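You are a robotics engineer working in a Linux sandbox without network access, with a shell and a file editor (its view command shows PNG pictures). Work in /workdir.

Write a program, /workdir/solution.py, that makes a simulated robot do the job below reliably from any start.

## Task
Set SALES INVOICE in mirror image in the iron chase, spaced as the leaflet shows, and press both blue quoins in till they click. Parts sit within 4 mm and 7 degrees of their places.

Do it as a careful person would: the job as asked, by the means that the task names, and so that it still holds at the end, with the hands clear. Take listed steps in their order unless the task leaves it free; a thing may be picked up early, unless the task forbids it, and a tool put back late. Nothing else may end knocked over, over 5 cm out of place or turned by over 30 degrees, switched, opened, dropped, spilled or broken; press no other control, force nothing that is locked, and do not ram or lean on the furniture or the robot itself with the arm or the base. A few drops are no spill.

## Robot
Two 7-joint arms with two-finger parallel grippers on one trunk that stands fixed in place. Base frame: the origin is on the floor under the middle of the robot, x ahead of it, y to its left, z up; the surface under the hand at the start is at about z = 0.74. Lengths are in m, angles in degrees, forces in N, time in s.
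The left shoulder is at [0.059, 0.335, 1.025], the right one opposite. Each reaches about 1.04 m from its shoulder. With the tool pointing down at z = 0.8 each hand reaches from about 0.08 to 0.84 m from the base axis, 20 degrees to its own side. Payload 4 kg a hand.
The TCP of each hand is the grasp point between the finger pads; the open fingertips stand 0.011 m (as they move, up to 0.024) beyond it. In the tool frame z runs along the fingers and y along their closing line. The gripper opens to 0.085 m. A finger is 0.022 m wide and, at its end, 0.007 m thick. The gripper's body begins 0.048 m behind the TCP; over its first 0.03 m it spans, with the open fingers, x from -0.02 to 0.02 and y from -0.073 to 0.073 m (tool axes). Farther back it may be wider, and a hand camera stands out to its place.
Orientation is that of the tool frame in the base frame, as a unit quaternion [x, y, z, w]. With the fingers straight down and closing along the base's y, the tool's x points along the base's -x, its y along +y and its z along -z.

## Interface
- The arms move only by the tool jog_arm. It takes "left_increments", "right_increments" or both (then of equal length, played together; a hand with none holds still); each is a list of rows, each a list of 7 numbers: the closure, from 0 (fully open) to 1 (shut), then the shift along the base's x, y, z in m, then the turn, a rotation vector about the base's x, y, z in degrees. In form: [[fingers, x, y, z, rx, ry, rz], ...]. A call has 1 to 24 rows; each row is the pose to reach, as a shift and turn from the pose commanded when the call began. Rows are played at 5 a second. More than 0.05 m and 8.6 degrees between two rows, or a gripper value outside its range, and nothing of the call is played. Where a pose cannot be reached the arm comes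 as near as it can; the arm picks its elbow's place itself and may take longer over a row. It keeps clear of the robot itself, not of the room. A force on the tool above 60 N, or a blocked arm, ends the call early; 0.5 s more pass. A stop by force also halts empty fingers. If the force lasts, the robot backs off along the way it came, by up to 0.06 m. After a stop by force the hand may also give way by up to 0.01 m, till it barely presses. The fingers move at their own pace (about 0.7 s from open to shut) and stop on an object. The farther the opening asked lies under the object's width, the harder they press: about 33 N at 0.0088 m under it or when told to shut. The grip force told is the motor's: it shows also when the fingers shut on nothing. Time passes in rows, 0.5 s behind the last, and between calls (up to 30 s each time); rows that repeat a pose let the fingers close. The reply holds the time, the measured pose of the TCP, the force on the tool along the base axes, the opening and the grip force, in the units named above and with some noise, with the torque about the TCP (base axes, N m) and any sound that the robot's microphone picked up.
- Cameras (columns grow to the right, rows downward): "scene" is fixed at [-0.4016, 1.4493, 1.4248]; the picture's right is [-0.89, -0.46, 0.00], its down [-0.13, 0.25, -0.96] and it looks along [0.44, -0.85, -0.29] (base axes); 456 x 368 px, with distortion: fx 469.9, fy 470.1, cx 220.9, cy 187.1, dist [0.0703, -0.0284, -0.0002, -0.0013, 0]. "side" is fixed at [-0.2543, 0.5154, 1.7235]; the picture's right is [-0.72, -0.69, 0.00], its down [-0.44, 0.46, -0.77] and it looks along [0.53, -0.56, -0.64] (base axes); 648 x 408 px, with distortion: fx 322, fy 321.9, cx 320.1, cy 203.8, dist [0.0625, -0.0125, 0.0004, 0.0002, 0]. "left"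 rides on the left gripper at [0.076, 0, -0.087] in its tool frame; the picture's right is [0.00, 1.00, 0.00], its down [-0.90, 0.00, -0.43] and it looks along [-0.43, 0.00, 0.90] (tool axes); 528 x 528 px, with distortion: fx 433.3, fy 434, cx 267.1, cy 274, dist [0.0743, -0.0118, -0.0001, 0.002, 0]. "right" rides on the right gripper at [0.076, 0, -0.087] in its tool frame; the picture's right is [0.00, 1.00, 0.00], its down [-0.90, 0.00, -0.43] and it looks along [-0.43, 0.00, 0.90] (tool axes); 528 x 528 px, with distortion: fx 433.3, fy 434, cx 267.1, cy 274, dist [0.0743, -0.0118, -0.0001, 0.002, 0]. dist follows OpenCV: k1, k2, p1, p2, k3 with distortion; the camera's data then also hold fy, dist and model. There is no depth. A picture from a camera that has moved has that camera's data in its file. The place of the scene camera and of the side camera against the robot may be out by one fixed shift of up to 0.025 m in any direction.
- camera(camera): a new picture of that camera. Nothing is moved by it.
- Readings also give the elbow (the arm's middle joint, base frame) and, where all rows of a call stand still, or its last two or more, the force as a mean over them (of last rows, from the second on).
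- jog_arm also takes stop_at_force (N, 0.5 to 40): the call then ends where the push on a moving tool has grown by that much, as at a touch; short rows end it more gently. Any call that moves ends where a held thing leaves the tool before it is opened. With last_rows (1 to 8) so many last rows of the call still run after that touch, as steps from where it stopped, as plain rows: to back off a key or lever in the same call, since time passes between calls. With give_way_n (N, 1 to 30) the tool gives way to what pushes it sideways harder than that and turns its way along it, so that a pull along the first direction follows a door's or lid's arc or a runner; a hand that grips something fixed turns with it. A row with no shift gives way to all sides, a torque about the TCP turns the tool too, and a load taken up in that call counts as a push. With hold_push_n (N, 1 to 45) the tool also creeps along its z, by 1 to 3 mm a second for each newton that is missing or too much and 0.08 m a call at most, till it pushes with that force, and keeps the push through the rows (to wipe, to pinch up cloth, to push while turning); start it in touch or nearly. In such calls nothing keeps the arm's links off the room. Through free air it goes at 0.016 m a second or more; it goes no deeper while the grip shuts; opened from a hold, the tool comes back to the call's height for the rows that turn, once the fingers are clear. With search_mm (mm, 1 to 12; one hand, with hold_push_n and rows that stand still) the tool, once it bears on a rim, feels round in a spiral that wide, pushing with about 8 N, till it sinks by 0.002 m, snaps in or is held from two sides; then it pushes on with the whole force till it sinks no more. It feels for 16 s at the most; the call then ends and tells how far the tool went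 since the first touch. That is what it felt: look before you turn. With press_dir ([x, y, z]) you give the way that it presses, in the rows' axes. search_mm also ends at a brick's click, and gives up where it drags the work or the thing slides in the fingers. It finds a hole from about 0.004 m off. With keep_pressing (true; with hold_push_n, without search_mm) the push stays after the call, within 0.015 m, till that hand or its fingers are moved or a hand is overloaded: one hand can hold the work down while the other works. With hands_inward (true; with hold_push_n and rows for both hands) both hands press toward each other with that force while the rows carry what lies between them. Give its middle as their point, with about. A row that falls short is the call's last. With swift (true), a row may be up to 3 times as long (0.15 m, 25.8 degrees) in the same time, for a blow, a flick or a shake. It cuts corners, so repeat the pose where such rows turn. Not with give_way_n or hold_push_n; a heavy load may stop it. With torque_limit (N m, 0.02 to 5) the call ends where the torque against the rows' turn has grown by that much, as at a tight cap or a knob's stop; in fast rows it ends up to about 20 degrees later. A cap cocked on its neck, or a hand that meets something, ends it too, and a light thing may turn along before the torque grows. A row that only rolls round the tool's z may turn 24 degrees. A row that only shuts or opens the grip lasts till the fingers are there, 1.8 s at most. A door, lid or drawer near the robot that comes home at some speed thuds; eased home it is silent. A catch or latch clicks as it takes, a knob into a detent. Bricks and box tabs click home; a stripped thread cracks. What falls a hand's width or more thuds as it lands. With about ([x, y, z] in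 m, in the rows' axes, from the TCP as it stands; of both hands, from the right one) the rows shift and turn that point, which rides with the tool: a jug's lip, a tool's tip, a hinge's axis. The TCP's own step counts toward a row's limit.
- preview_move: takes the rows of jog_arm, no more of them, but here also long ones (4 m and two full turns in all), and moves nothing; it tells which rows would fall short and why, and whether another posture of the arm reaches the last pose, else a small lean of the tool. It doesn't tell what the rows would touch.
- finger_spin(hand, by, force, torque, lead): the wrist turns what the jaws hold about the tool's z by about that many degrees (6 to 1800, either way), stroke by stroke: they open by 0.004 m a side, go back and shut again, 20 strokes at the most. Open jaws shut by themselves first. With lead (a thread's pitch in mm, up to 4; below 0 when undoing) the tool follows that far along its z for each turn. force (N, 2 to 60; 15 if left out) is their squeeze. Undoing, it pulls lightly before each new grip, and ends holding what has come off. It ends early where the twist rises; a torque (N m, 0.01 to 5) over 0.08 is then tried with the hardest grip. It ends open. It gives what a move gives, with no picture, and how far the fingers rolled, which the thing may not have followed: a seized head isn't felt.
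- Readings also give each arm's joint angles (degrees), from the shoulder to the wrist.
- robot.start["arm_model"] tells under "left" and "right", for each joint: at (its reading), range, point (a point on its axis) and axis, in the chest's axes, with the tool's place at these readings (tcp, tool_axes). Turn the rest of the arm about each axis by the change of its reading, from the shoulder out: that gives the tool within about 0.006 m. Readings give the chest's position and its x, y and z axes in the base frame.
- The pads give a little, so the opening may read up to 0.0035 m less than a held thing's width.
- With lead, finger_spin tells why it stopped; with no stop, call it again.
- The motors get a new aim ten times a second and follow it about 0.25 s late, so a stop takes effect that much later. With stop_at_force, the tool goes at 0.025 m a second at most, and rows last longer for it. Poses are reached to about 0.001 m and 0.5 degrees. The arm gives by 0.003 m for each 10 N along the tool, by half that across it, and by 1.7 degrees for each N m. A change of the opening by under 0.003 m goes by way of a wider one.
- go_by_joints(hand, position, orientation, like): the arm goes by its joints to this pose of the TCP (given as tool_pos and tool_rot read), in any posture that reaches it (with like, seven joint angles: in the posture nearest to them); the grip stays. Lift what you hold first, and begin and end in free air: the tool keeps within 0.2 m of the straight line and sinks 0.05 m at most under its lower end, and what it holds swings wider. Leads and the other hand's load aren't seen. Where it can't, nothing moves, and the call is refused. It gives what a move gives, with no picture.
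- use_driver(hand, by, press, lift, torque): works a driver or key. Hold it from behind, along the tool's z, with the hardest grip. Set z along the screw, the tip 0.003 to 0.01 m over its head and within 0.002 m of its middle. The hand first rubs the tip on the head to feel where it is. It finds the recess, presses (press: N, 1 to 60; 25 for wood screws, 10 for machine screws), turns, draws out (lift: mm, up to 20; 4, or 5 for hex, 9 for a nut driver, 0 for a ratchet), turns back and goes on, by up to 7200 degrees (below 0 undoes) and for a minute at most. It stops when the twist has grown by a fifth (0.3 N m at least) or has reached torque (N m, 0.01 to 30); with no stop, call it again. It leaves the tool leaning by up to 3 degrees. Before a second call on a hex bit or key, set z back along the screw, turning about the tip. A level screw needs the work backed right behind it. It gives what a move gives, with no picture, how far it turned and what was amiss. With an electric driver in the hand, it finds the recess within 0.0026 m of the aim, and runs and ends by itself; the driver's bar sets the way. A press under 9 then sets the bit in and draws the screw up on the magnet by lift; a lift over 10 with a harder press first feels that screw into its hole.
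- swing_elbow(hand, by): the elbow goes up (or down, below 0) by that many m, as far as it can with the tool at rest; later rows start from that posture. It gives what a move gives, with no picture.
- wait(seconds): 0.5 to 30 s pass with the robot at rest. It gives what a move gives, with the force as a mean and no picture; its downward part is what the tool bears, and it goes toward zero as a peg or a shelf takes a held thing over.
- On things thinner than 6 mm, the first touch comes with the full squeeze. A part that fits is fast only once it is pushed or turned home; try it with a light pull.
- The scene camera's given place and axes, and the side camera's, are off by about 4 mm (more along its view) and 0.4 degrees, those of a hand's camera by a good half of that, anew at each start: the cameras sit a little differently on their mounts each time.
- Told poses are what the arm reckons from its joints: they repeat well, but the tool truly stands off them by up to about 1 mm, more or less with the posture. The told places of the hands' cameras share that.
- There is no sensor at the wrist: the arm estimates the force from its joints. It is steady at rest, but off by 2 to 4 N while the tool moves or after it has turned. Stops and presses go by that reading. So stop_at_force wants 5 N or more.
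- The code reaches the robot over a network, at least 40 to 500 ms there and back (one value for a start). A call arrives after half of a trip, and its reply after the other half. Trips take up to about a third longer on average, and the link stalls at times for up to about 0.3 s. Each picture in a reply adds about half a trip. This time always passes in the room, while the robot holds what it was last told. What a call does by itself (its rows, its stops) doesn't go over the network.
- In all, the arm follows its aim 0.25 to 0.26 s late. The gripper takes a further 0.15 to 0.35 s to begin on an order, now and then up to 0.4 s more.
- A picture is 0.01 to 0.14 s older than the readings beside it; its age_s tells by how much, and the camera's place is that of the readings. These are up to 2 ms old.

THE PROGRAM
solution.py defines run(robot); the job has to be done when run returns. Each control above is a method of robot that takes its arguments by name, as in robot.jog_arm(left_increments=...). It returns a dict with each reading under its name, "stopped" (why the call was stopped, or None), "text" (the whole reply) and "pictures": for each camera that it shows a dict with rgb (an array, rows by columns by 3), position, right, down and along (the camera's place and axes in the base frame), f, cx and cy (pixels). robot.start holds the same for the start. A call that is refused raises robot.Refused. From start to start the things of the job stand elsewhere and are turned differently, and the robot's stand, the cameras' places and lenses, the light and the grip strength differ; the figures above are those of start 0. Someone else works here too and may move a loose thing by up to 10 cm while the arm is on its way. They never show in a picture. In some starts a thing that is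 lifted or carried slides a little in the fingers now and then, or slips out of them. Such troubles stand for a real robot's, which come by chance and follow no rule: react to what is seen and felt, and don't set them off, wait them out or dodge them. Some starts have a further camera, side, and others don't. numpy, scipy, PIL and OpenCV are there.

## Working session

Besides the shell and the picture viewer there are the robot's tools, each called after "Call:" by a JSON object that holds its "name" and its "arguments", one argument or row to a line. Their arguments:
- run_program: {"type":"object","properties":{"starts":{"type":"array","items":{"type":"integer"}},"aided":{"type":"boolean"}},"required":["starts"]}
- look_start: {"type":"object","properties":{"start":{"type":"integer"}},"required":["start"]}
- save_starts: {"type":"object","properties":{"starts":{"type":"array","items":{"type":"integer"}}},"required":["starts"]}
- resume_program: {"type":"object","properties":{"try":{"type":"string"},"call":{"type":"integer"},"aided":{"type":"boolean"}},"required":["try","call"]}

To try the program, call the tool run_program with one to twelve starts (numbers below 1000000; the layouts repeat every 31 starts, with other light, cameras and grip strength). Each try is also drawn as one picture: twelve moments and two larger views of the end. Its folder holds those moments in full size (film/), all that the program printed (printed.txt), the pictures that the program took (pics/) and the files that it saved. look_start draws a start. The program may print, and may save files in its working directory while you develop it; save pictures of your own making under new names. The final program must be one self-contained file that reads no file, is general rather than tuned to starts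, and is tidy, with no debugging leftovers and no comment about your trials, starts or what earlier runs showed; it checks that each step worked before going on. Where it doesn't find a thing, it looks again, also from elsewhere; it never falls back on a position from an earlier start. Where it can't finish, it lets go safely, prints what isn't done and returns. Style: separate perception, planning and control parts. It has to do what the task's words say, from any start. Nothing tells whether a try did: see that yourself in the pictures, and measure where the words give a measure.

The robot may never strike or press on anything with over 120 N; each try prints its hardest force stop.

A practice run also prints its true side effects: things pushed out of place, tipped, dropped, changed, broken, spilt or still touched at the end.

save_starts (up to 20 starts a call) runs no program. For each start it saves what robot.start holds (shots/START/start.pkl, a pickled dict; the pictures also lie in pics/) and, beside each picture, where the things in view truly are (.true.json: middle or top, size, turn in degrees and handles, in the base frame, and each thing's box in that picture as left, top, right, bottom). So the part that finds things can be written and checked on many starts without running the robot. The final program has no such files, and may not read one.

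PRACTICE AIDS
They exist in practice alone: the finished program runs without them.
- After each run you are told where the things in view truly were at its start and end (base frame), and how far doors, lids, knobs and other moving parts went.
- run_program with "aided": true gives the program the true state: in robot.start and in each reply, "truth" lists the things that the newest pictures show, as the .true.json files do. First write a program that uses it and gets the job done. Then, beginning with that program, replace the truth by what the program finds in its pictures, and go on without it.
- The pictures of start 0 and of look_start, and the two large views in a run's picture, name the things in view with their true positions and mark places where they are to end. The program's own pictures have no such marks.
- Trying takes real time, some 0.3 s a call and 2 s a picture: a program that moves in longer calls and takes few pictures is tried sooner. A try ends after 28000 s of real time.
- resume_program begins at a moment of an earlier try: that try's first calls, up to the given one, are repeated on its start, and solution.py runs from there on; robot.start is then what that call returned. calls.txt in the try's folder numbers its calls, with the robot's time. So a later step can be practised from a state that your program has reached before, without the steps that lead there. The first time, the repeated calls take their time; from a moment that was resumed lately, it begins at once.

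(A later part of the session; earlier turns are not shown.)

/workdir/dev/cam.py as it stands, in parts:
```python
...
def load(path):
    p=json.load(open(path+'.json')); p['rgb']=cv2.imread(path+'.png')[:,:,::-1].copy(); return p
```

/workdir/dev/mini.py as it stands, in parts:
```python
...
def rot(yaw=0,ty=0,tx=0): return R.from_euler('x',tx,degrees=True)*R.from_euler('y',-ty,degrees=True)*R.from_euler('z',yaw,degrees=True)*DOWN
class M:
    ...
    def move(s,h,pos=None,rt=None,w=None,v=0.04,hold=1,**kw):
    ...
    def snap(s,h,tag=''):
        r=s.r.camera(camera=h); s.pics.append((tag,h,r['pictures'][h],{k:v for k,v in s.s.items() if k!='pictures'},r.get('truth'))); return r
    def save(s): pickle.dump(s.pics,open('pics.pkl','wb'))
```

View /workdir/view/a.png

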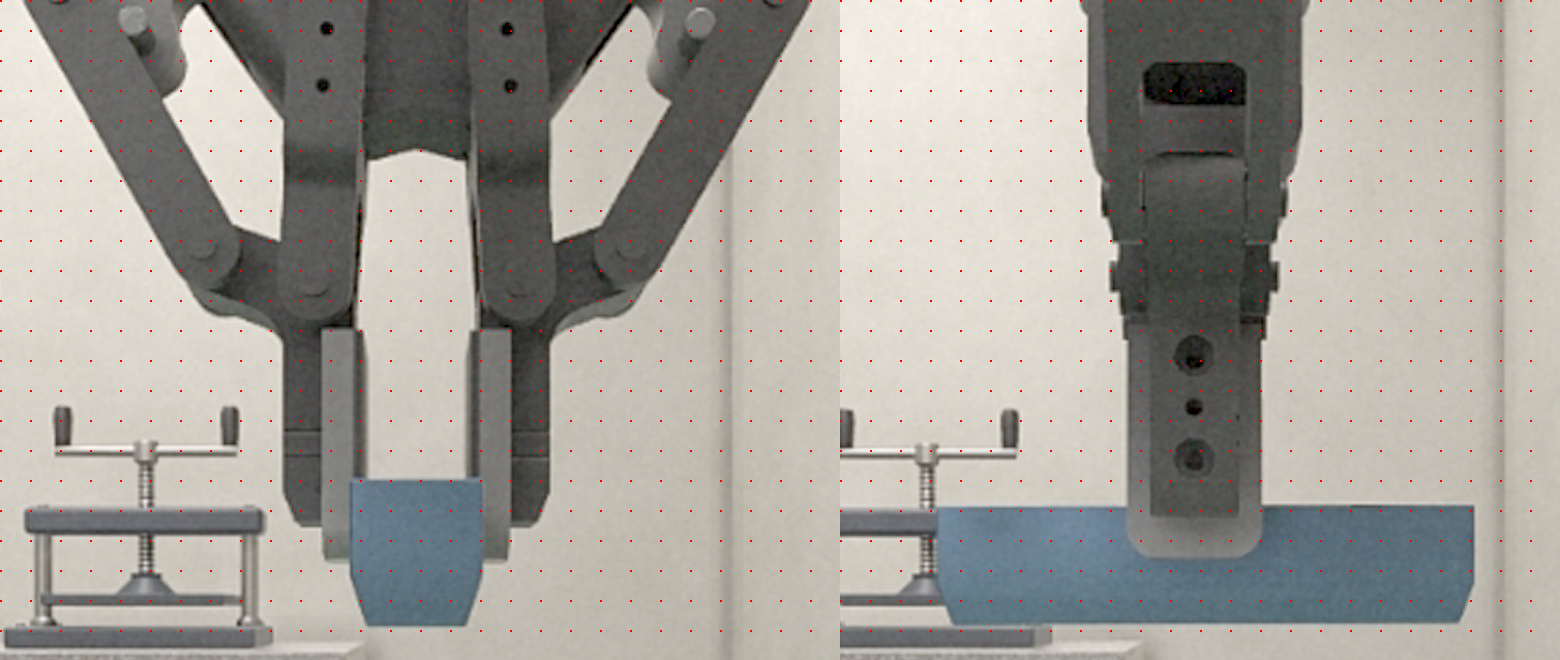

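View /workdir/view/b.png

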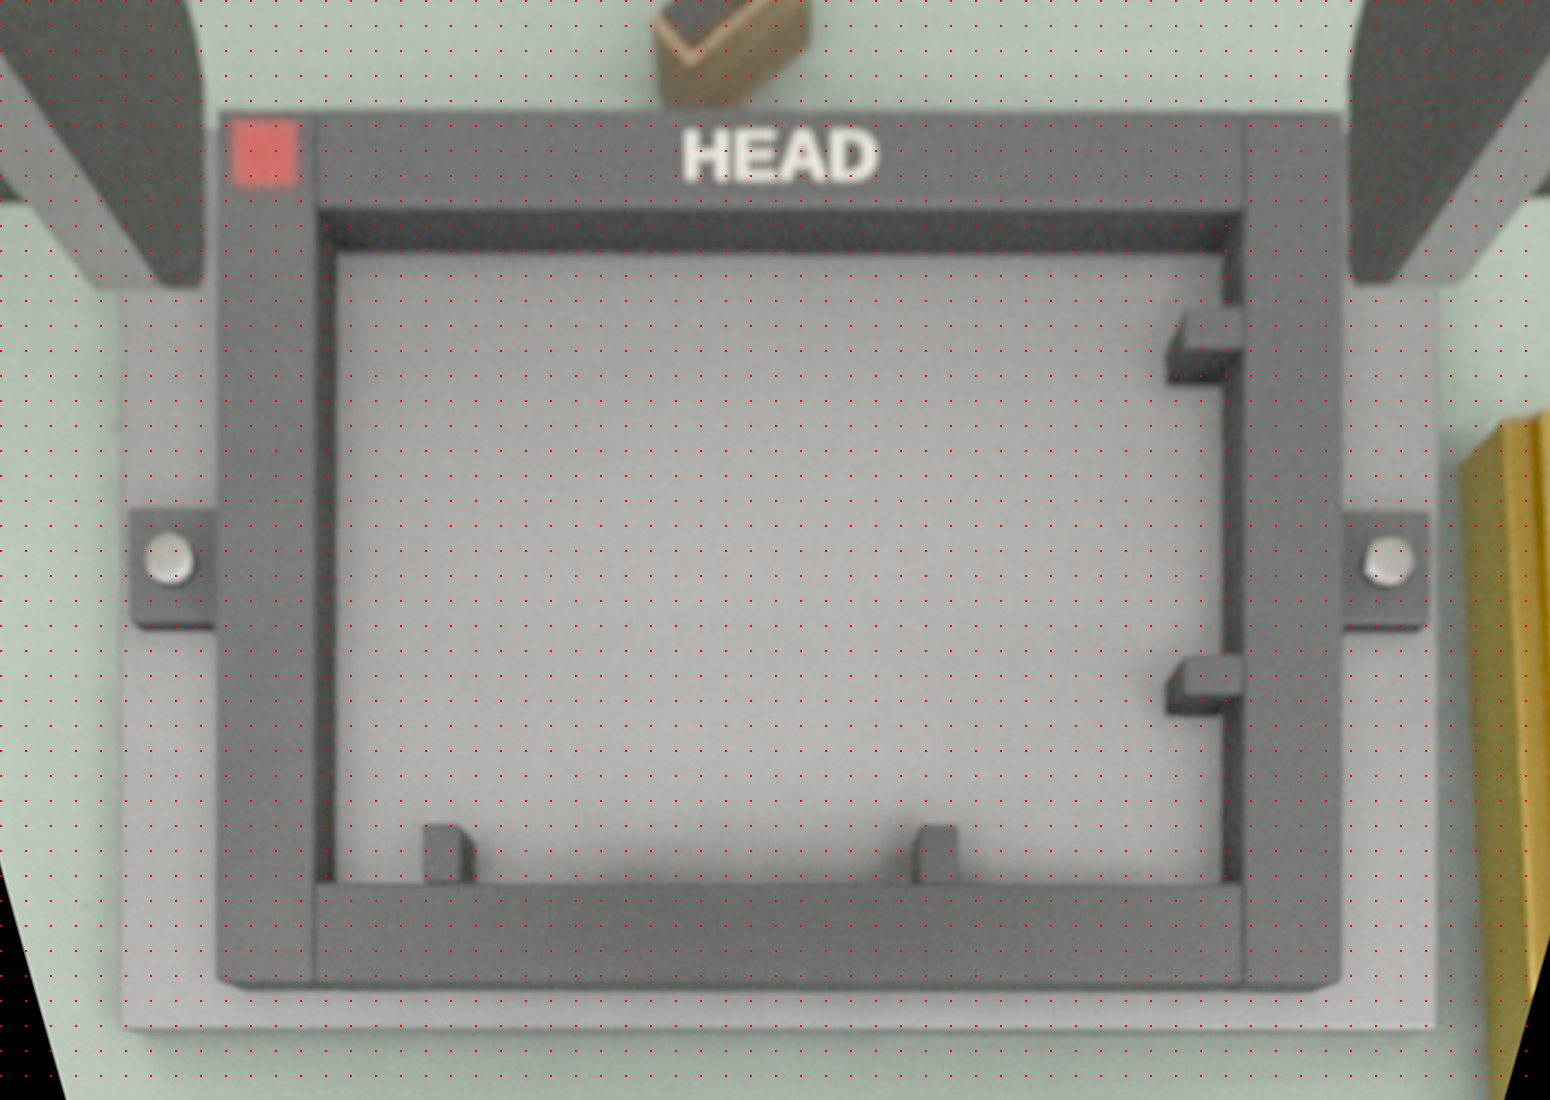

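```bash
cd /workdir; cat dev/mini.py > solution.py; cat >> solution.py <<'E'
def run(robot):
    m=M(robot); t0=time.time(); print('t0',t0)
    try:
        m.move('right',[0.61,-0.06,0.81],rot(-90),w=0)
        for depth in (0.003,0.008,0.013):
            m.move('right',[0.598,-0.06,0.791-depth],hold=0)
            m.move('right',[0.575,-0.06,0.791-depth],v=0.002,stop_at_force=7)
            if depth==0.003: xw=m.s['right_tool_pos'][0]
        m.move('right',[0.695,-0.06,0.788],hold=0)
        m.move('right',[0.72,-0.06,0.788],v=0.002,stop_at_force=7); xh=m.s['right_tool_pos'][0]
        m.move('right',[0.62,-0.008,0.780],hold=0)
        m.move('right',[0.62,0.012,0.780],v=0.002,stop_at_force=7); yl=m.s['right_tool_pos'][1]
        m.move('right',[0.65,-0.153,0.780],hold=0)
        m.move('right',[0.65,-0.173,0.780],v=0.002,stop_at_force=7); yr=m.s['right_tool_pos'][1]
        m.move('right',[0.65,-0.153,0.83],hold=0)
        m.move('right',[0.533,-0.4227,0.81],rot(-173),w=0.04,hold=0)
        m.move('right',[0.533,-0.4227,0.777],hold=0)
        m.move('right',w=0.0,hold=0)
        m.move('right',[0.533,-0.4227,0.82],hold=0)
        q=np.array([(xw+xh)/2-0.0673+0.0095,(yl+yr)/2+0.0927-0.0745,0.82])
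        m.move('right',q,rot(-90)); m.snap('right')
        m.move('right',q-[0,0,0.032],v=0.002,stop_at_force=7); m.snap('right')
        m.move('right',w=0.03,hold=0)
        m.move('right',q,hold=0); m.snap('right')
        m.move('right',w=0.0,hold=0)
        for f in (7,20,35):
            m.move('right',[q[0],q[1],0.785],v=0.002,stop_at_force=f)
            m.move('right',[q[0],q[1],0.81],hold=0)
        m.snap('right')
    finally:
        m.save(); print(time.time()-t0)
E
```

```text
(no output)
```

Call:
{"name": "run_program", "arguments": {
  "starts": [0,0]
}}

```text
start 0: the program ran to its end; ended at 73 s after 33 calls; force stops 0; side effects: none; picture: runs/005_start0/film.png
truly, at the start (base frame, m): letter s block middle [0.459, -0.003, 0.752], turned -19.0 degrees; letter a block middle [0.563, 0.29, 0.752], turned 67.0 degrees; letter l block middle [0.64, 0.314, 0.752], turned -2.0 degrees; letter e block middle [0.434, 0.31, 0.752], turned -89.0 degrees; letter s block middle [0.481, 0.063, 0.752], turned 85.0 degrees; letter i block middle [0.748, 0.103, 0.752], turned 5.0 degrees; letter n block middle [0.47, 0.394, 0.752], turned -142.0 degrees; letter v block middle [0.594, 0.18, 0.752], turned 108.0 degrees; letter o block middle [0.815, 0.388, 0.752], turned 128.0 degrees; letter i block middle [0.765, -0.07, 0.752], turned 41.0 degrees; letter c block middle [0.89, 0.279, 0.752], turned 30.0 degrees; letter e block middle [0.489, 0.127, 0.752], turned 42.0 degrees; lead spacer middle [0.651, -0.324, 0.749], turned -33.0 degrees; lead spacer middle [0.78, -0.411, 0.749], turned 145.0 degrees; long spacing stick middle [0.545, -0.536, 0.749], turned 45.0 degrees; long spacing stick middle [0.875, -0.364, 0.749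], turned 69.0 degrees
truly, at the end (base frame, m): letter s block middle [0.459, -0.003, 0.752], turned -19.0 degrees; letter a block middle [0.563, 0.29, 0.752], turned 67.0 degrees; letter l block middle [0.64, 0.314, 0.752], turned -2.0 degrees; letter e block middle [0.434, 0.31, 0.752], turned -89.0 degrees; letter s block middle [0.481, 0.063, 0.752], turned 85.0 degrees; letter i block middle [0.748, 0.103, 0.752], turned 5.0 degrees; letter n block middle [0.47, 0.394, 0.752], turned -142.0 degrees; letter v block middle [0.594, 0.18, 0.752], turned 108.0 degrees; letter o block middle [0.815, 0.388, 0.752], turned 128.0 degrees; letter i block middle [0.765, -0.07, 0.752], turned 41.0 degrees; letter c block middle [0.89, 0.279, 0.752], turned 30.0 degrees; letter e block middle [0.489, 0.127, 0.752], turned 42.0 degrees; lead spacer middle [0.651, -0.324, 0.749], turned -33.0 degrees; lead spacer middle [0.78, -0.411, 0.749], turned 145.0 degrees; long spacing stick middle [0.545, -0.536, 0.749], turned 45.0 degrees; long spacing stick middle [0.875, -0.364, 0.749], turned 69.0 degrees
335, -0.4241, 0.8098] err [ 0.5 -1.4 -0.2] [-0.1 -0.1  0.1] F [-2.0, 1.1, 1.2] o 0.04 0.0 [-16  40  -7  97   7  43  13] []
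move right 38.4 [0.5334, -0.4243, 0.7771] err [ 0.4 -1.6  0.1] [-0.1 -0.1  0.1] F [-1.5, 1.0, 1.1] o 0.04 0.1 [-16  43  -6  98   7  38  12] []
move right 40.2 [0.5335, -0.4241, 0.7772] err [ 0.5 -1.4  0.2] [-0.1 -0.1  0.1] F [-2.3, 1.1, 0.4] o 0.0179 33.3 [-15  43  -6  98   7  38  12] []
move right 41.6 [0.533, -0.4244, 0.8196] err [ 0.  -1.7 -0.4] [-0.1 -0.   0.2] F [-2.2, 0.2, -3.2] o 0.0179 33.3 [-16  39  -7  97   6  44  13] []
move right 45.0 [0.5902, -0.0632, 0.8197] err [ 0.  -1.3 -0.3] [-0.2 -0.  -0.3] F [-1.7, -1.7, -1.3] o 0.0179 32.7 [ 14  54 -26  70  24  62  48] []
move right 50.2 [0.5906, -0.0639, 0.7911] err [ 0.4 -2.   3.1] [-0.1  0.1  0.2] F [0.7, -0.1, 3.6] o 0.0179 32.9 [ 14  56 -25  71  24  58  48] []
move right 53.3 [0.5905, -0.0639, 0.7911] err [ 0.3 -2.   3.1] [-0.1  0.1  0.2] F [1.3, 0.3, -0.3] o 0.0304 0.0 [ 14  56 -25  71  24  58  48] []
move right 55.2 [0.5902, -0.0625, 0.8193] err [ 0.  -0.6 -0.7] [-0.1  0.1  0.2] F [0.5, -0.3, 0.5] o 0.0304 0.1 [ 14  54 -26  70  23  62  48] []
move right 57.6 [0.5903, -0.0627, 0.8195] err [ 0.1 -0.8 -0.5] [-0.1  0.1  0.2] F [0.7, 0.3, 0.2] o 0.0 23.7 [ 14  54 -26  70  23  62  48] []
move right 61.4 [0.5905, -0.063, 0.7988] err [ 0.3 -1.1 13.8] [-0.1  0.1  0.2] F [1.1, 0.5, 1.0] o 0.0 23.5 [ 14  55 -25  71  24  59  48] ['heard: snap', "stopped in row 14 (right hand): the force on the tool changed by as much as was asked; the commanded pose now lies on the row's line, as far along as the tool got"]
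move right 62.6 [0.59, -0.0638, 0.8095] err [-0.2 -1.9 -0.5] [-0.1  0.1  0.2] F [0.0, 0.1, -0.3] o 0.0 23.1 [ 14  54 -25  70  24  60  48] []
move right 66.2 [0.5903, -0.0629, 0.7986] err [ 0.1 -1.  13.6] [-0.1  0.1  0.2] F [-1.2, 0.1, 1.6] o 0.0 23.3 [ 15  55 -25  71  24  59  48] ["stopped in row 13 (right hand): the force on the tool changed by as much as was asked; the commanded pose now lies on the row's line, as far along as the tool got"]
move right 67.3 [0.59, -0.0637, 0.8094] err [-0.2 -1.8 -0.6] [-0.1 -0.1  0.2] F [-0.8, -0.3, 0.4] o 0.0 23.1 [ 14  54 -25  70  24  60  48] []
move right 71.1 [0.5907, -0.0626, 0.7985] err [ 0.5 -0.7 13.5] [-0.1 -0.1  0.2] F [-6.3, -5.3, 23.1] o 0.0 23.7 [ 15  55 -25  71  24  59  48] []
move right 72.3 [0.5903, -0.0629, 0.8097] err [ 0.1 -1.  -0.3] [-0.1  0.1  0.2] F [0.1, 0.1, -0.6] o 0.0 23.5 [ 14  54 -25  70  23  60  48] []
71.69913029670715
```

```bash
cd /workdir; cut -c1-170 runs/005_start0/printed.txt | head -15; python3 - <<'E'
import pickle,cv2,numpy as np,glob
P=pickle.load(open('runs/005_start0/pics.pkl','rb'))
ims=[p[2]['rgb'][100:500,60:470,::-1] for p in P]
cv2.imwrite('view/b.png',np.hstack(ims))
E
```

```text
t0 1797975459.2372794
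move right 3.3 [0.6103, -0.0598, 0.8098] err [ 0.3  0.2 -0.2] [-0.1  0.1 -0.3] F [-2.4, 1.2, 0.2] o 0.0 24.8 [ 14  57 -28  65  26  64  48] []
move right 4.4 [0.598, -0.0603, 0.7884] err [ 0.  -0.3  0.4] [-0.1 -0.1 -0.2] F [-0.5, 1.3, -0.8] o 0.0 24.8 [ 14  57 -27  69  27  60  46] []
move right 7.6 [0.5862, -0.0604, 0.7882] err [11.2 -0.4  0.2] [ 0.1 -0.6 -0.3] F [0.3, -0.2, 1.6] o 0.0 24.8 [ 14  56 -27  73  27  57  45] ["stopped in row 10 (right hand
move right 8.8 [0.5976, -0.06, 0.783] err [-0.4  0.   0. ] [-0.2 -0.   0.2] F [-3.1, -1.1, 1.6] o 0.0 25.3 [ 14  58 -27  69  27  59  47] []
move right 11.1 [0.5911, -0.0607, 0.7841] err [16.1 -0.7  1.1] [-0.1 -0.1  0.2] F [2.0, -0.4, -0.5] o 0.0 24.7 [ 14  57 -27  71  27  58  46] ["stopped in row 7 (right han
move right 12.3 [0.5977, -0.06, 0.7779] err [-0.3  0.  -0.1] [-0.2 -0.   0.2] F [0.9, 0.7, 2.1] o 0.0 24.9 [ 14  58 -27  69  27  58  46] []
move right 14.6 [0.5929, -0.0598, 0.7783] err [17.9  0.2  0.3] [-0.1 -0.1  0.2] F [0.4, -0.2, -1.4] o 0.0 24.8 [ 14  58 -27  71  27  58  46] ["stopped in row 6 (right han
move right 16.2 [0.6945, -0.0599, 0.7879] err [-0.5  0.1 -0.1] [-0.1  0.1  0.2] F [0.2, -1.0, -1.6] o 0.0 25.7 [ 16  70 -26  38  26  76  58] []
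move right 19.4 [0.7098, -0.0599, 0.7878] err [-10.2   0.1  -0.2] [-0.2  0.4  0.2] F [0.4, 1.0, -2.0] o 0.0 24.8 [ 17  73 -26  30  25  80  60] ["stopped in row 11 (right 
move right 21.7 [0.62, -0.0084, 0.7789] err [ 0.  -0.4 -1.1] [ 0.  -0.2  0.2] F [0.1, 0.1, -0.7] o 0.0 24.9 [ 20  63 -26  56  25  65  47] []
move right 24.9 [0.6206, 0.0019, 0.7783] err [  0.6 -10.1  -1.7] [-0.6  0.1 -0. ] F [1.0, -1.0, 0.1] o 0.0 24.9 [ 21  64 -25  53  25  67  47] ["stopped in row 10 (right h
move right 27.3 [0.6497, -0.152, 0.7794] err [-0.3  1.  -0.6] [ 0.2 -0.1 -0. ] F [2.4, 0.6, -0.6] o 0.0 24.9 [  5  59 -26  66  26  60  58] []
move right 30.3 [0.6501, -0.1621, 0.78] err [ 0.1 10.9  0. ] [ 0.2 -0.1 -0. ] F [-0.6, 1.0, 0.3] o 0.0 25.4 [  4  59 -26  66  26  60  59] ["stopped in row 10 (right hand)
move right 32.5 [0.6502, -0.1545, 0.8305] err [ 0.2 -1.5  0.5] [ 0.2 -0.1 -0. ] F [-0.4, -0.6, -1.7] o 0.0 25.2 [  5  56 -27  63  24  66  59] []
```

View /workdir/view/b.png

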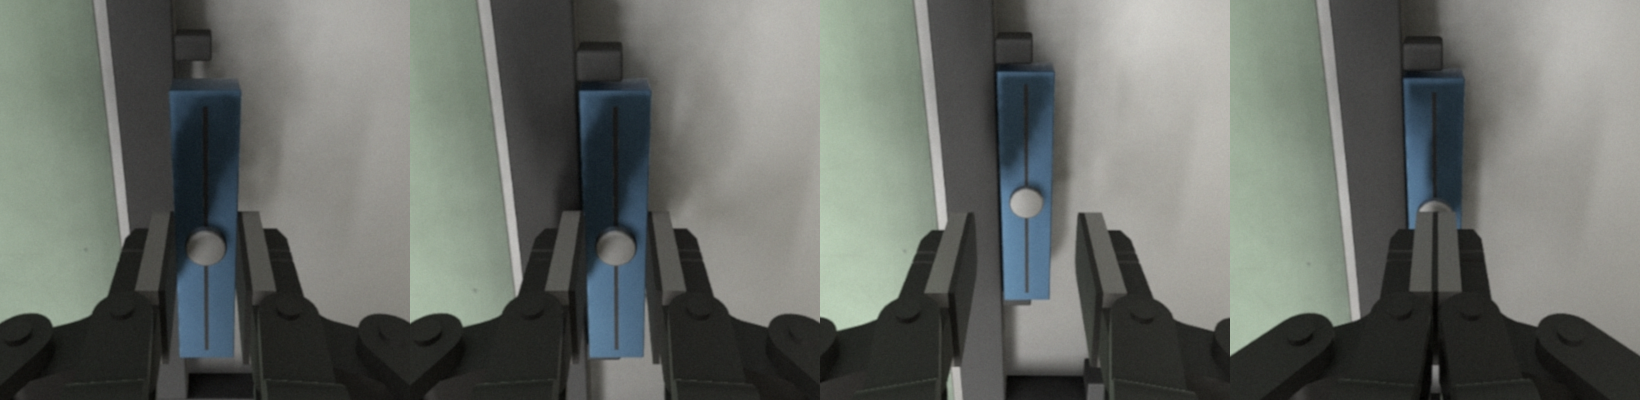

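```bash
cd /workdir; python3 - <<'E'
import pickle
for r in ('003','004'):
    P=pickle.load(open(f'runs/{r}_start0/pics.pkl','rb'))
    seen={}
    for p in P:
        for t in p[-1]: seen[t['name']]=t
    print([len(p[-1]) for p in P])
    for k,v in seen.items():
        if not k.startswith('letter'): print(v)
E
cat dev/mini.py > solution.py; cat >> solution.py <<'E'
def run(robot):
    m=M(robot); t0=time.time()
    m.rep=lambda *a:None
    def both(pl,rl,pr,rr):
        rows={}
        tg={'left':(np.array(pl),rl),'right':(np.array(pr),rr)}
        dd={h:(tg[h][0]-m.cmd[h][0],np.degrees((tg[h][1]*m.cmd[h][1].inv()).as_rotvec())) for h in tg}
        n=int(max(max(np.linalg.norm(d)/0.048,np.linalg.norm(r)/8.4) for d,r in dd.values()))+1
        for h,(d,r) in dd.items():
            rows[h+'_increments']=[[float(x) for x in (0,*(d*min(k,n)/n),*(r*min(k,n)/n))] for k in range(1,n+2)]; m.cmd[h]=tg[h]
        m.s=robot.jog_arm(**rows)
        if m.s['stopped']: print(m.s['stopped'])
    try:
        for x,y,z,t in [(0.42,0.17,1.02,-15),(0.42,0.48,1.02,-15),(0.72,0.48,1.02,0),(0.66,0.2,1.02,0)]:
            both([x,y-0.05,z],rot(0,t),[x,-y-0.05,z],rot(0,t)); m.snap('left','survey'); m.snap('right','survey')
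        T=robot.start['truth']
        L=[t for t in T if t['centre'][1]>0.08 and t['centre'][0]<0.75]
        Rr=[t for p in m.pics for t in p[-1] if t['centre'][1]<-0.2 and t['centre'][0]<0.75]
        Rr=list({(t['name'],tuple(t['centre'])):t for t in Rr}.values())
        for a,b in list(zip(L,Rr[::-1]))[:3]:
            both([a['centre'][0]-0.01,a['centre'][1],0.83],rot(20),[b['centre'][0]-0.01,b['centre'][1],0.83],rot(-20)); m.snap('left','close'); m.snap('right','close')
    finally:
        m.save(); print(t0,time.time())
E
```

```text
[16, 16, 16, 16, 16, 16, 16, 16, 16, 16, 16, 16, 16, 16, 16, 16, 16, 16, 16, 16, 16, 16, 16, 16, 16, 16, 16]
{'name': 'lead spacer', 'centre': [0.78, -0.411, 0.749], 'size': [0.019, 0.034, 0.019], 'yaw': 145.0, 'tilt': 0, 'foot_top_z': [0.74, 0.759]}
{'name': 'long spacing stick', 'centre': [0.875, -0.364, 0.749], 'size': [0.149, 0.017, 0.019], 'yaw': 69.0, 'tilt': 0, 'foot_top_z': [0.74, 0.759]}
[16, 16, 16, 16, 16, 16, 16, 16, 16, 16]
{'name': 'lead spacer', 'centre': [0.78, -0.411, 0.749], 'size': [0.019, 0.034, 0.019], 'yaw': 145.0, 'tilt': 0, 'foot_top_z': [0.74, 0.759]}
{'name': 'long spacing stick', 'centre': [0.875, -0.364, 0.749], 'size': [0.149, 0.017, 0.019], 'yaw': 69.0, 'tilt': 0, 'foot_top_z': [0.74, 0.759]}
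```

Call:
{"name": "run_program", "arguments": {
  "starts": [1,2,3,4,7,9,10,12],
  "aided": true
}}

```text
start 1: the program ran to its end; ended at 26 s after 21 calls; force stops 0; side effects: none; picture: runs/006_start1/film.png
truly, at the start (base frame, m): letter s block middle [0.436, 0.021, 0.752], turned -98.0 degrees; letter a block middle [0.569, 0.383, 0.752], turned -171.0 degrees; letter l block middle [0.745, 0.108, 0.752], turned -99.0 degrees; letter e block middle [0.523, -0.018, 0.752], turned 153.0 degrees; letter s block middle [0.526, 0.103, 0.752], turned 176.0 degrees; letter i block middle [0.705, 0.265, 0.752], turned -62.0 degrees; letter n block middle [0.614, 0.158, 0.752], turned -132.0 degrees; letter v block middle [0.673, 0.129, 0.752], turned 63.0 degrees; letter o block middle [0.631, 0.298, 0.752], turned 88.0 degrees; letter i block middle [0.392, 0.063, 0.752], turned -180.0 degrees; letter c block middle [0.493, 0.209, 0.752], turned -178.0 degrees; letter e block middle [0.378, 0.303, 0.752], turned -164.0 degrees; lead spacer middle [0.553, -0.282, 0.749], turned -162.0 degrees; lead spacer middle [0.509, -0.379, 0.749], turned -18.0 degrees; long spacing stick middle [0.724, -0.521, 0.749], turned 87.0 degrees; long spacing stick middle [0.745, -0.318, 0.749], turned -104.0 degrees
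truly, at the end (base frame, m): letter s block middle [0.436, 0.021, 0.752], turned -98.0 degrees; letter a block middle [0.569, 0.383, 0.752], turned -171.0 degrees; letter l block middle [0.745, 0.108, 0.752], turned -99.0 degrees; letter e block middle [0.523, -0.018, 0.752], turned 153.0 degrees; letter s block middle [0.526, 0.103, 0.752], turned 176.0 degrees; letter i block middle [0.705, 0.265, 0.752], turned -62.0 degrees; letter n block middle [0.614, 0.158, 0.752], turned -132.0 degrees; letter v block middle [0.673, 0.129, 0.752], turned 63.0 degrees; letter o block middle [0.631, 0.298, 0.752], turned 88.0 degrees; letter i block middle [0.392, 0.063, 0.752], turned -180.0 degrees; letter c block middle [0.493, 0.209, 0.752], turned -178.0 degrees; letter e block middle [0.378, 0.303, 0.752], turned -164.0 degrees; lead spacer middle [0.553, -0.282, 0.749], turned -162.0 degrees; lead spacer middle [0.509, -0.379, 0.749], turned -18.0 degrees; long spacing stick middle [0.724, -0.521, 0.749], turned 87.0 degrees; long spacing stick middle [0.745, -0.318, 0.749], turned -104.0 degrees
1797975676.2970986 1797975701.806647

start 2: the program ran to its end; ended at 24 s after 21 calls; force stops 0; side effects: none; picture: runs/006_start2/film.png
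truly, at the start (base frame, m): letter s block middle [0.769, 0.314, 0.752], turned -140.0 degrees; letter a block middle [0.535, 0.169, 0.752], turned -136.0 degrees; letter l block middle [0.707, 0.204, 0.752], turned -47.0 degrees; letter e block middle [0.452, 0.014, 0.752], turned -122.0 degrees; letter s block middle [0.594, 0.048, 0.752], turned 113.0 degrees; letter i block middle [0.429, -0.092, 0.752], turned -46.0 degrees; letter n block middle [0.569, 0.107, 0.752], turned 70.0 degrees; letter v block middle [0.642, 0.178, 0.752], turned -97.0 degrees; letter o block middle [0.337, -0.111, 0.752], turned 11.0 degrees; letter i block middle [0.754, 0.081, 0.752], turned 115.0 degrees; letter c block middle [0.652, 0.005, 0.752], turned 45.0 degrees; letter e block middle [0.783, -0.15, 0.752], turned -147.0 degrees; lead spacer middle [0.444, -0.259, 0.749], turned -149.0 degrees; lead spacer middle [0.493, -0.171, 0.749], turned -148.0 degrees; long spacing stick middle [0.53, -0.639, 0.749], turned 148.0 degrees; long spacing stick middle [0.419, -0.407, 0.749], turned 144.0 degrees
truly, at the end (base frame, m): letter s block middle [0.769, 0.314, 0.752], turned -140.0 degrees; letter a block middle [0.535, 0.169, 0.752], turned -136.0 degrees; letter l block middle [0.707, 0.204, 0.752], turned -47.0 degrees; letter e block middle [0.452, 0.014, 0.752], turned -122.0 degrees; letter s block middle [0.594, 0.048, 0.752], turned 113.0 degrees; letter i block middle [0.429, -0.092, 0.752], turned -46.0 degrees; letter n block middle [0.569, 0.107, 0.752], turned 70.0 degrees; letter v block middle [0.642, 0.178, 0.752], turned -97.0 degrees; letter o block middle [0.337, -0.111, 0.752], turned 11.0 degrees; letter i block middle [0.754, 0.081, 0.752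], turned 115.0 degrees; letter c block middle [0.652, 0.005, 0.752], turned 45.0 degrees; letter e block middle [0.783, -0.15, 0.752], turned -147.0 degrees; lead spacer middle [0.444, -0.259, 0.749], turned -149.0 degrees; lead spacer middle [0.493, -0.171, 0.749], turned -148.0 degrees; long spacing stick middle [0.53, -0.639, 0.749], turned 148.0 degrees; long spacing stick middle [0.419, -0.407, 0.749], turned 144.0 degrees
1797975639.851207 1797975668.0068908

start 3: the program ran to its end; ended at 18 s after 21 calls; force stops 0; side effects: none; picture: runs/006_start3/film.png
truly, at the start (base frame, m): letter s block middle [0.503, -0.013, 0.752], turned 121.0 degrees; letter a block middle [0.547, 0.041, 0.752], turned 61.0 degrees; letter l block middle [0.531, 0.276, 0.752], turned -162.0 degrees; letter e block middle [0.753, 0.206, 0.752], turned -14.0 degrees; letter s block middle [0.568, 0.157, 0.752], turned 25.0 degrees; letter i block middle [0.669, 0.357, 0.752], turned -23.0 degrees; letter n block middle [0.644, 0.015, 0.752], turned -68.0 degrees; letter v block middle [0.823, -0.195, 0.752], turned 158.0 degrees; letter o block middle [0.631, 0.082, 0.752], turned -117.0 degrees; letter i block middle [0.475, 0.247, 0.752], turned -171.0 degrees; letter c block middle [0.762, 0.089, 0.752], turned 137.0 degrees; letter e block middle [0.492, 0.091, 0.752], turned -149.0 degrees; lead spacer middle [0.603, -0.603, 0.749], turned -149.0 degrees; lead spacer middle [0.522, -0.133, 0.749], turned 97.0 degrees; long spacing stick middle [0.491, -0.257, 0.749], turned 52.0 degrees; long spacing stick middle [0.724, -0.513, 0.749], turned -14.0 degrees
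truly, at the end (base frame, m): letter s block middle [0.503, -0.013, 0.752], turned 121.0 degrees; letter a block middle [0.547, 0.041, 0.752], turned 61.0 degrees; letter l block middle [0.531, 0.276, 0.752], turned -162.0 degrees; letter e block middle [0.753, 0.206, 0.752], turned -14.0 degrees; letter s block middle [0.568, 0.157, 0.752], turned 25.0 degrees; letter i block middle [0.669, 0.357, 0.752], turned -23.0 degrees; letter n block middle [0.644, 0.015, 0.752], turned -68.0 degrees; letter v block middle [0.823, -0.195, 0.752], turned 158.0 degrees; letter o block middle [0.631, 0.082, 0.752], turned -117.0 degrees; letter i block middle [0.475, 0.247, 0.752], turned -171.0 degrees; letter c block middle [0.762, 0.089, 0.752], turned 137.0 degrees; letter e block middle [0.492, 0.091, 0.752], turned -149.0 degrees; lead spacer middle [0.603, -0.603, 0.749], turned -149.0 degrees; lead spacer middle [0.522, -0.133, 0.749], turned 97.0 degrees; long spacing stick middle [0.491, -0.257, 0.749], turned 52.0 degrees; long spacing stick middle [0.724, -0.513, 0.749], turned -14.0 degrees
1797975676.4962103 1797975698.6242712

start 4: the program ran to its end; ended at 19 s after 15 calls; force stops 0; side effects: none; picture: runs/006_start4/film.png
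truly, at the start (base frame, m): letter s block middle [0.694, 0.211, 0.752], turned 166.0 degrees; letter a block middle [0.494, 0.271, 0.752], turned -77.0 degrees; letter l block middle [0.763, 0.086, 0.752], turned -47.0 degrees; letter e block middle [0.466, -0.039, 0.752], turned -150.0 degrees; letter s block middle [0.685, 0.377, 0.752], turned 138.0 degrees; letter i block middle [0.622, 0.355, 0.752], turned 159.0 degrees; letter n block middle [0.441, 0.148, 0.752], turned -108.0 degrees; letter v block middle [0.758, 0.239, 0.752], turned -128.0 degrees; letter o block middle [0.697, 0.286, 0.752], turned 97.0 degrees; letter i block middle [0.555, 0.317, 0.752], turned -156.0 degrees; letter c block middle [0.578, 0.227, 0.752], turned 26.0 degrees; letter e block middle [0.459, 0.095, 0.752], turned 77.0 degrees; lead spacer middle [0.422, 0.024, 0.749], turned 150.0 degrees; lead spacer middle [0.853, -0.245, 0.749], turned 135.0 degrees; long spacing stick middle [0.35, -0.195, 0.749], turned -45.0 degrees; long spacing stick middle [0.634, -0.25, 0.749], turned -87.0 degrees
truly, at the end (base frame, m): letter s block middle [0.694, 0.211, 0.752], turned 166.0 degrees; letter a block middle [0.494, 0.271, 0.752], turned -77.0 degrees; letter l block middle [0.763, 0.086, 0.752], turned -47.0 degrees; letter e block middle [0.466, -0.039, 0.752], turned -150.0 degrees; letter s block middle [0.685, 0.377, 0.752], turned 138.0 degrees; letter i block middle [0.622, 0.355, 0.752], turned 159.0 degrees; letter n block middle [0.441, 0.148, 0.752], turned -108.0 degrees; letter v block middle [0.758, 0.239, 0.752], turned -128.0 degrees; letter o block middle [0.697, 0.286, 0.752], turned 97.0 degrees; letter i block middle [0.555, 0.317, 0.752], turned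 -156.0 degrees; letter c block middle [0.578, 0.227, 0.752], turned 26.0 degrees; letter e block middle [0.459, 0.095, 0.752], turned 77.0 degrees; lead spacer middle [0.422, 0.024, 0.749], turned 150.0 degrees; lead spacer middle [0.853, -0.245, 0.749], turned 135.0 degrees; long spacing stick middle [0.35, -0.195, 0.749], turned -45.0 degrees; long spacing stick middle [0.634, -0.25, 0.749], turned -87.0 degrees
1797975639.696075 1797975662.453161

start 7: the program ran to its end; ended at 18 s after 21 calls; force stops 0; side effects: none; picture: runs/006_start7/film.png
truly, at the start (base frame, m): letter s block middle [0.634, 0.189, 0.752], turned -109.0 degrees; letter a block middle [0.776, 0.237, 0.752], turned 113.0 degrees; letter l block middle [0.478, 0.292, 0.752], turned 89.0 degrees; letter e block middle [0.468, -0.223, 0.752], turned -119.0 degrees; letter s block middle [0.477, 0.176, 0.752], turned 128.0 degrees; letter i block middle [0.773, 0.092, 0.752], turned -163.0 degrees; letter n block middle [0.435, 0.117, 0.752], turned -65.0 degrees; letter v block middle [0.569, 0.274, 0.752], turned -104.0 degrees; letter o block middle [0.875, 0.273, 0.752], turned -114.0 degrees; letter i block middle [0.536, 0.4, 0.752], turned 78.0 degrees; letter c block middle [0.724, 0.106, 0.752], turned 42.0 degrees; letter e block middle [0.523, 0.096, 0.752], turned 67.0 degrees; lead spacer middle [0.453, -0.306, 0.749], turned 18.0 degrees; lead spacer middle [0.522, -0.254, 0.749], turned -37.0 degrees; long spacing stick middle [0.379, -0.405, 0.749], turned 127.0 degrees; long spacing stick middle [0.649, -0.367, 0.749], turned -102.0 degrees
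truly, at the end (base frame, m): letter s block middle [0.634, 0.189, 0.752], turned -109.0 degrees; letter a block middle [0.776, 0.237, 0.752], turned 113.0 degrees; letter l block middle [0.478, 0.292, 0.752], turned 89.0 degrees; letter e block middle [0.468, -0.223, 0.752], turned -119.0 degrees; letter s block middle [0.477, 0.176, 0.752], turned 128.0 degrees; letter i block middle [0.773, 0.092, 0.752], turned -163.0 degrees; letter n block middle [0.435, 0.117, 0.752], turned -65.0 degrees; letter v block middle [0.569, 0.274, 0.752], turned -104.0 degrees; letter o block middle [0.875, 0.273, 0.752], turned -114.0 degrees; letter i block middle [0.536, 0.4, 0.752], turned 78.0 degrees; letter c block middle [0.724, 0.106, 0.752], turned 42.0 degrees; letter e block middle [0.523, 0.096, 0.752], turned 67.0 degrees; lead spacer middle [0.453, -0.306, 0.749], turned 18.0 degrees; lead spacer middle [0.522, -0.254, 0.749], turned -37.0 degrees; long spacing stick middle [0.379, -0.405, 0.749], turned 127.0 degrees; long spacing stick middle [0.649, -0.367, 0.749], turned -102.0 degrees
1797975672.8403966 1797975695.6076322

start 9: the program ran to its end; ended at 18 s after 21 calls; force stops 0; side effects: none; picture: runs/006_start9/film.png
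truly, at the start (base frame, m): letter s block middle [0.756, 0.273, 0.752], turned 117.0 degrees; letter a block middle [0.439, 0.24, 0.752], turned -4.0 degrees; letter l block middle [0.791, 0.117, 0.752], turned 100.0 degrees; letter e block middle [0.691, 0.251, 0.752], turned 46.0 degrees; letter s block middle [0.551, -0.01, 0.752], turned -58.0 degrees; letter i block middle [0.423, -0.054, 0.752], turned 13.0 degrees; letter n block middle [0.499, -0.119, 0.752], turned 41.0 degrees; letter v block middle [0.682, 0.437, 0.752], turned -87.0 degrees; letter o block middle [0.658, 0.155, 0.752], turned -38.0 degrees; letter i block middle [0.69, 0.364, 0.752], turned 93.0 degrees; letter c block middle [0.832, -0.015, 0.752], turned -54.0 degrees; letter e block middle [0.692, 0.051, 0.752], turned -57.0 degrees; lead spacer middle [0.501, -0.204, 0.749], turned -96.0 degrees; lead spacer middle [0.569, -0.501, 0.749], turned -115.0 degrees; long spacing stick middle [0.529, -0.395, 0.749], turned -179.0 degrees; long spacing stick middle [0.816, -0.219, 0.749], turned -80.0 degrees
truly, at the end (base frame, m): letter s block middle [0.756, 0.273, 0.752], turned 117.0 degrees; letter a block middle [0.439, 0.24, 0.752], turned -4.0 degrees; letter l block middle [0.791, 0.117, 0.752], turned 100.0 degrees; letter e block middle [0.691, 0.251, 0.752], turned 46.0 degrees; letter s block middle [0.551, -0.01, 0.752], turned -58.0 degrees; letter i block middle [0.423, -0.054, 0.752], turned 13.0 degrees; letter n block middle [0.499, -0.119, 0.752], turned 41.0 degrees; letter v block middle [0.682, 0.437, 0.752], turned -87.0 degrees; letter o block middle [0.658, 0.155, 0.752], turned -38.0 degrees; letter i block middle [0.69, 0.364, 0.752], turned 93.0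 degrees; letter c block middle [0.832, -0.015, 0.752], turned -54.0 degrees; letter e block middle [0.692, 0.051, 0.752], turned -57.0 degrees; lead spacer middle [0.501, -0.204, 0.749], turned -96.0 degrees; lead spacer middle [0.569, -0.501, 0.749], turned -115.0 degrees; long spacing stick middle [0.529, -0.395, 0.749], turned -179.0 degrees; long spacing stick middle [0.816, -0.219, 0.749], turned -80.0 degrees
1797975671.6493902 1797975693.0992634

start 10: the program ran to its end; ended at 19 s after 21 calls; force stops 0; side effects: none; picture: runs/006_start10/film.png
truly, at the start (base frame, m): letter s block middle [0.776, 0.081, 0.752], turned -3.0 degrees; letter a block middle [0.4, 0.058, 0.752], turned 170.0 degrees; letter l block middle [0.503, 0.014, 0.752], turned 158.0 degrees; letter e block middle [0.669, 0.111, 0.752], turned 29.0 degrees; letter s block middle [0.446, 0.118, 0.752], turned -157.0 degrees; letter i block middle [0.673, 0.344, 0.752], turned 158.0 degrees; letter n block middle [0.394, -0.024, 0.752], turned 71.0 degrees; letter v block middle [0.614, 0.134, 0.752], turned 124.0 degrees; letter o block middle [0.599, 0.266, 0.752], turned 22.0 degrees; letter i block middle [0.67, 0.191, 0.752], turned -120.0 degrees; letter c block middle [0.535, 0.275, 0.752], turned -148.0 degrees; letter e block middle [0.736, 0.385, 0.752], turned -146.0 degrees; lead spacer middle [0.396, -0.313, 0.749], turned 135.0 degrees; lead spacer middle [0.689, -0.267, 0.749], turned 104.0 degrees; long spacing stick middle [0.61, -0.468, 0.749], turned 172.0 degrees; long spacing stick middle [0.377, -0.158, 0.749], turned -81.0 degrees
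truly, at the end (base frame, m): letter s block middle [0.776, 0.081, 0.752], turned -3.0 degrees; letter a block middle [0.4, 0.058, 0.752], turned 170.0 degrees; letter l block middle [0.503, 0.014, 0.752], turned 158.0 degrees; letter e block middle [0.669, 0.111, 0.752], turned 29.0 degrees; letter s block middle [0.446, 0.118, 0.752], turned -157.0 degrees; letter i block middle [0.673, 0.344, 0.752], turned 158.0 degrees; letter n block middle [0.394, -0.024, 0.752], turned 71.0 degrees; letter v block middle [0.614, 0.134, 0.752], turned 124.0 degrees; letter o block middle [0.599, 0.266, 0.752], turned 22.0 degrees; letter i block middle [0.67, 0.191, 0.752], turned -120.0 degrees; letter c block middle [0.535, 0.275, 0.752], turned -148.0 degrees; letter e block middle [0.736, 0.385, 0.752], turned -146.0 degrees; lead spacer middle [0.396, -0.313, 0.749], turned 135.0 degrees; lead spacer middle [0.689, -0.267, 0.749], turned 104.0 degrees; long spacing stick middle [0.61, -0.468, 0.749], turned 172.0 degrees; long spacing stick middle [0.377, -0.158, 0.749], turned -81.0 degrees
1797975637.1319184 1797975664.6715622

start 12: the program ran to its end; ended at 27 s after 21 calls; force stops 0; side effects: none; picture: runs/006_start12/film.png
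truly, at the start (base frame, m): letter s block middle [0.579, 0.177, 0.752], turned 23.0 degrees; letter a block middle [0.634, 0.319, 0.752], turned 128.0 degrees; letter l block middle [0.88, 0.231, 0.752], turned 46.0 degrees; letter e block middle [0.563, 0.069, 0.752], turned 94.0 degrees; letter s block middle [0.43, 0.015, 0.752], turned 169.0 degrees; letter n block middle [0.815, -0.101, 0.752], turned 85.0 degrees; letter v block middle [0.713, 0.213, 0.752], turned 176.0 degrees; letter o block middle [0.465, 0.155, 0.752], turned 142.0 degrees; letter i block middle [0.499, -0.076, 0.752], turned -145.0 degrees; letter c block middle [0.674, 0.114, 0.752], turned 9.0 degrees; letter e block middle [0.55, 0.01, 0.752], turned 167.0 degrees; lead spacer middle [0.797, -0.401, 0.749], turned 13.0 degrees; long spacing stick middle [0.71, -0.543, 0.749], turned 171.0 degrees; long spacing stick middle [0.454, -0.259, 0.749], turned -140.0 degrees; brass rule middle [0.711, -0.322, 0.752], turned -165.0 degrees; red side stick middle [0.667, -0.478, 0.749], turned -90.0 degrees
truly, at the end (base frame, m): letter s block middle [0.579, 0.177, 0.752], turned 23.0 degrees; letter a block middle [0.634, 0.319, 0.752], turned 128.0 degrees; letter l block middle [0.88, 0.231, 0.752], turned 46.0 degrees; letter e block middle [0.563, 0.069, 0.752], turned 94.0 degrees; letter s block middle [0.43, 0.015, 0.752], turned 169.0 degrees; letter n block middle [0.815, -0.101, 0.752], turned 85.0 degrees; letter v block middle [0.713, 0.213, 0.752], turned 176.0 degrees; letter o block middle [0.465, 0.155, 0.752], turned 142.0 degrees; letter i block middle [0.499, -0.076, 0.752], turned -145.0 degrees; letter c block middle [0.674, 0.114, 0.752], turned 9.0 degrees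; letter e block middle [0.55, 0.01, 0.752], turned 167.0 degrees; lead spacer middle [0.797, -0.401, 0.749], turned 13.0 degrees; lead spacer middle [0.675, -0.434, 0.749], turned -140.0 degrees; long spacing stick middle [0.71, -0.543, 0.749], turned 171.0 degrees; long spacing stick middle [0.454, -0.259, 0.749], turned -140.0 degrees; brass rule middle [0.711, -0.322, 0.752], turned -165.0 degrees
1797975639.6662166 1797975671.3109984
```

```bash
cd /workdir; tail -qn1 runs/*/printed.txt | tail -8
```

```text
1797975676.2970986 1797975701.806647
1797975637.1319184 1797975664.6715622
1797975639.6662166 1797975671.3109984
1797975639.851207 1797975668.0068908
1797975676.4962103 1797975698.6242712
1797975639.696075 1797975662.453161
1797975672.8403966 1797975695.6076322
1797975671.6493902 1797975693.0992634
```

```bash
cd /workdir
python3 - <<'E'
import pickle,cv2,numpy as np,glob
rows=[]
for s in (10,7):
    P=pickle.load(open(f'runs/006_start{s}/pics.pkl','rb'))
    ims=[cv2.resize(p[2]['rgb'][::-1,::-1,::-1],(300,300),interpolation=cv2.INTER_AREA) for p in P]
    rows+=[np.hstack([ims[i] for i in (4,6,7,5,8,9)]),np.hstack([ims[i] for i in (2,0,1,3,10,11)])]
cv2.imwrite('view/b.png',np.vstack(rows))
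E
```

```text
(no output)
```

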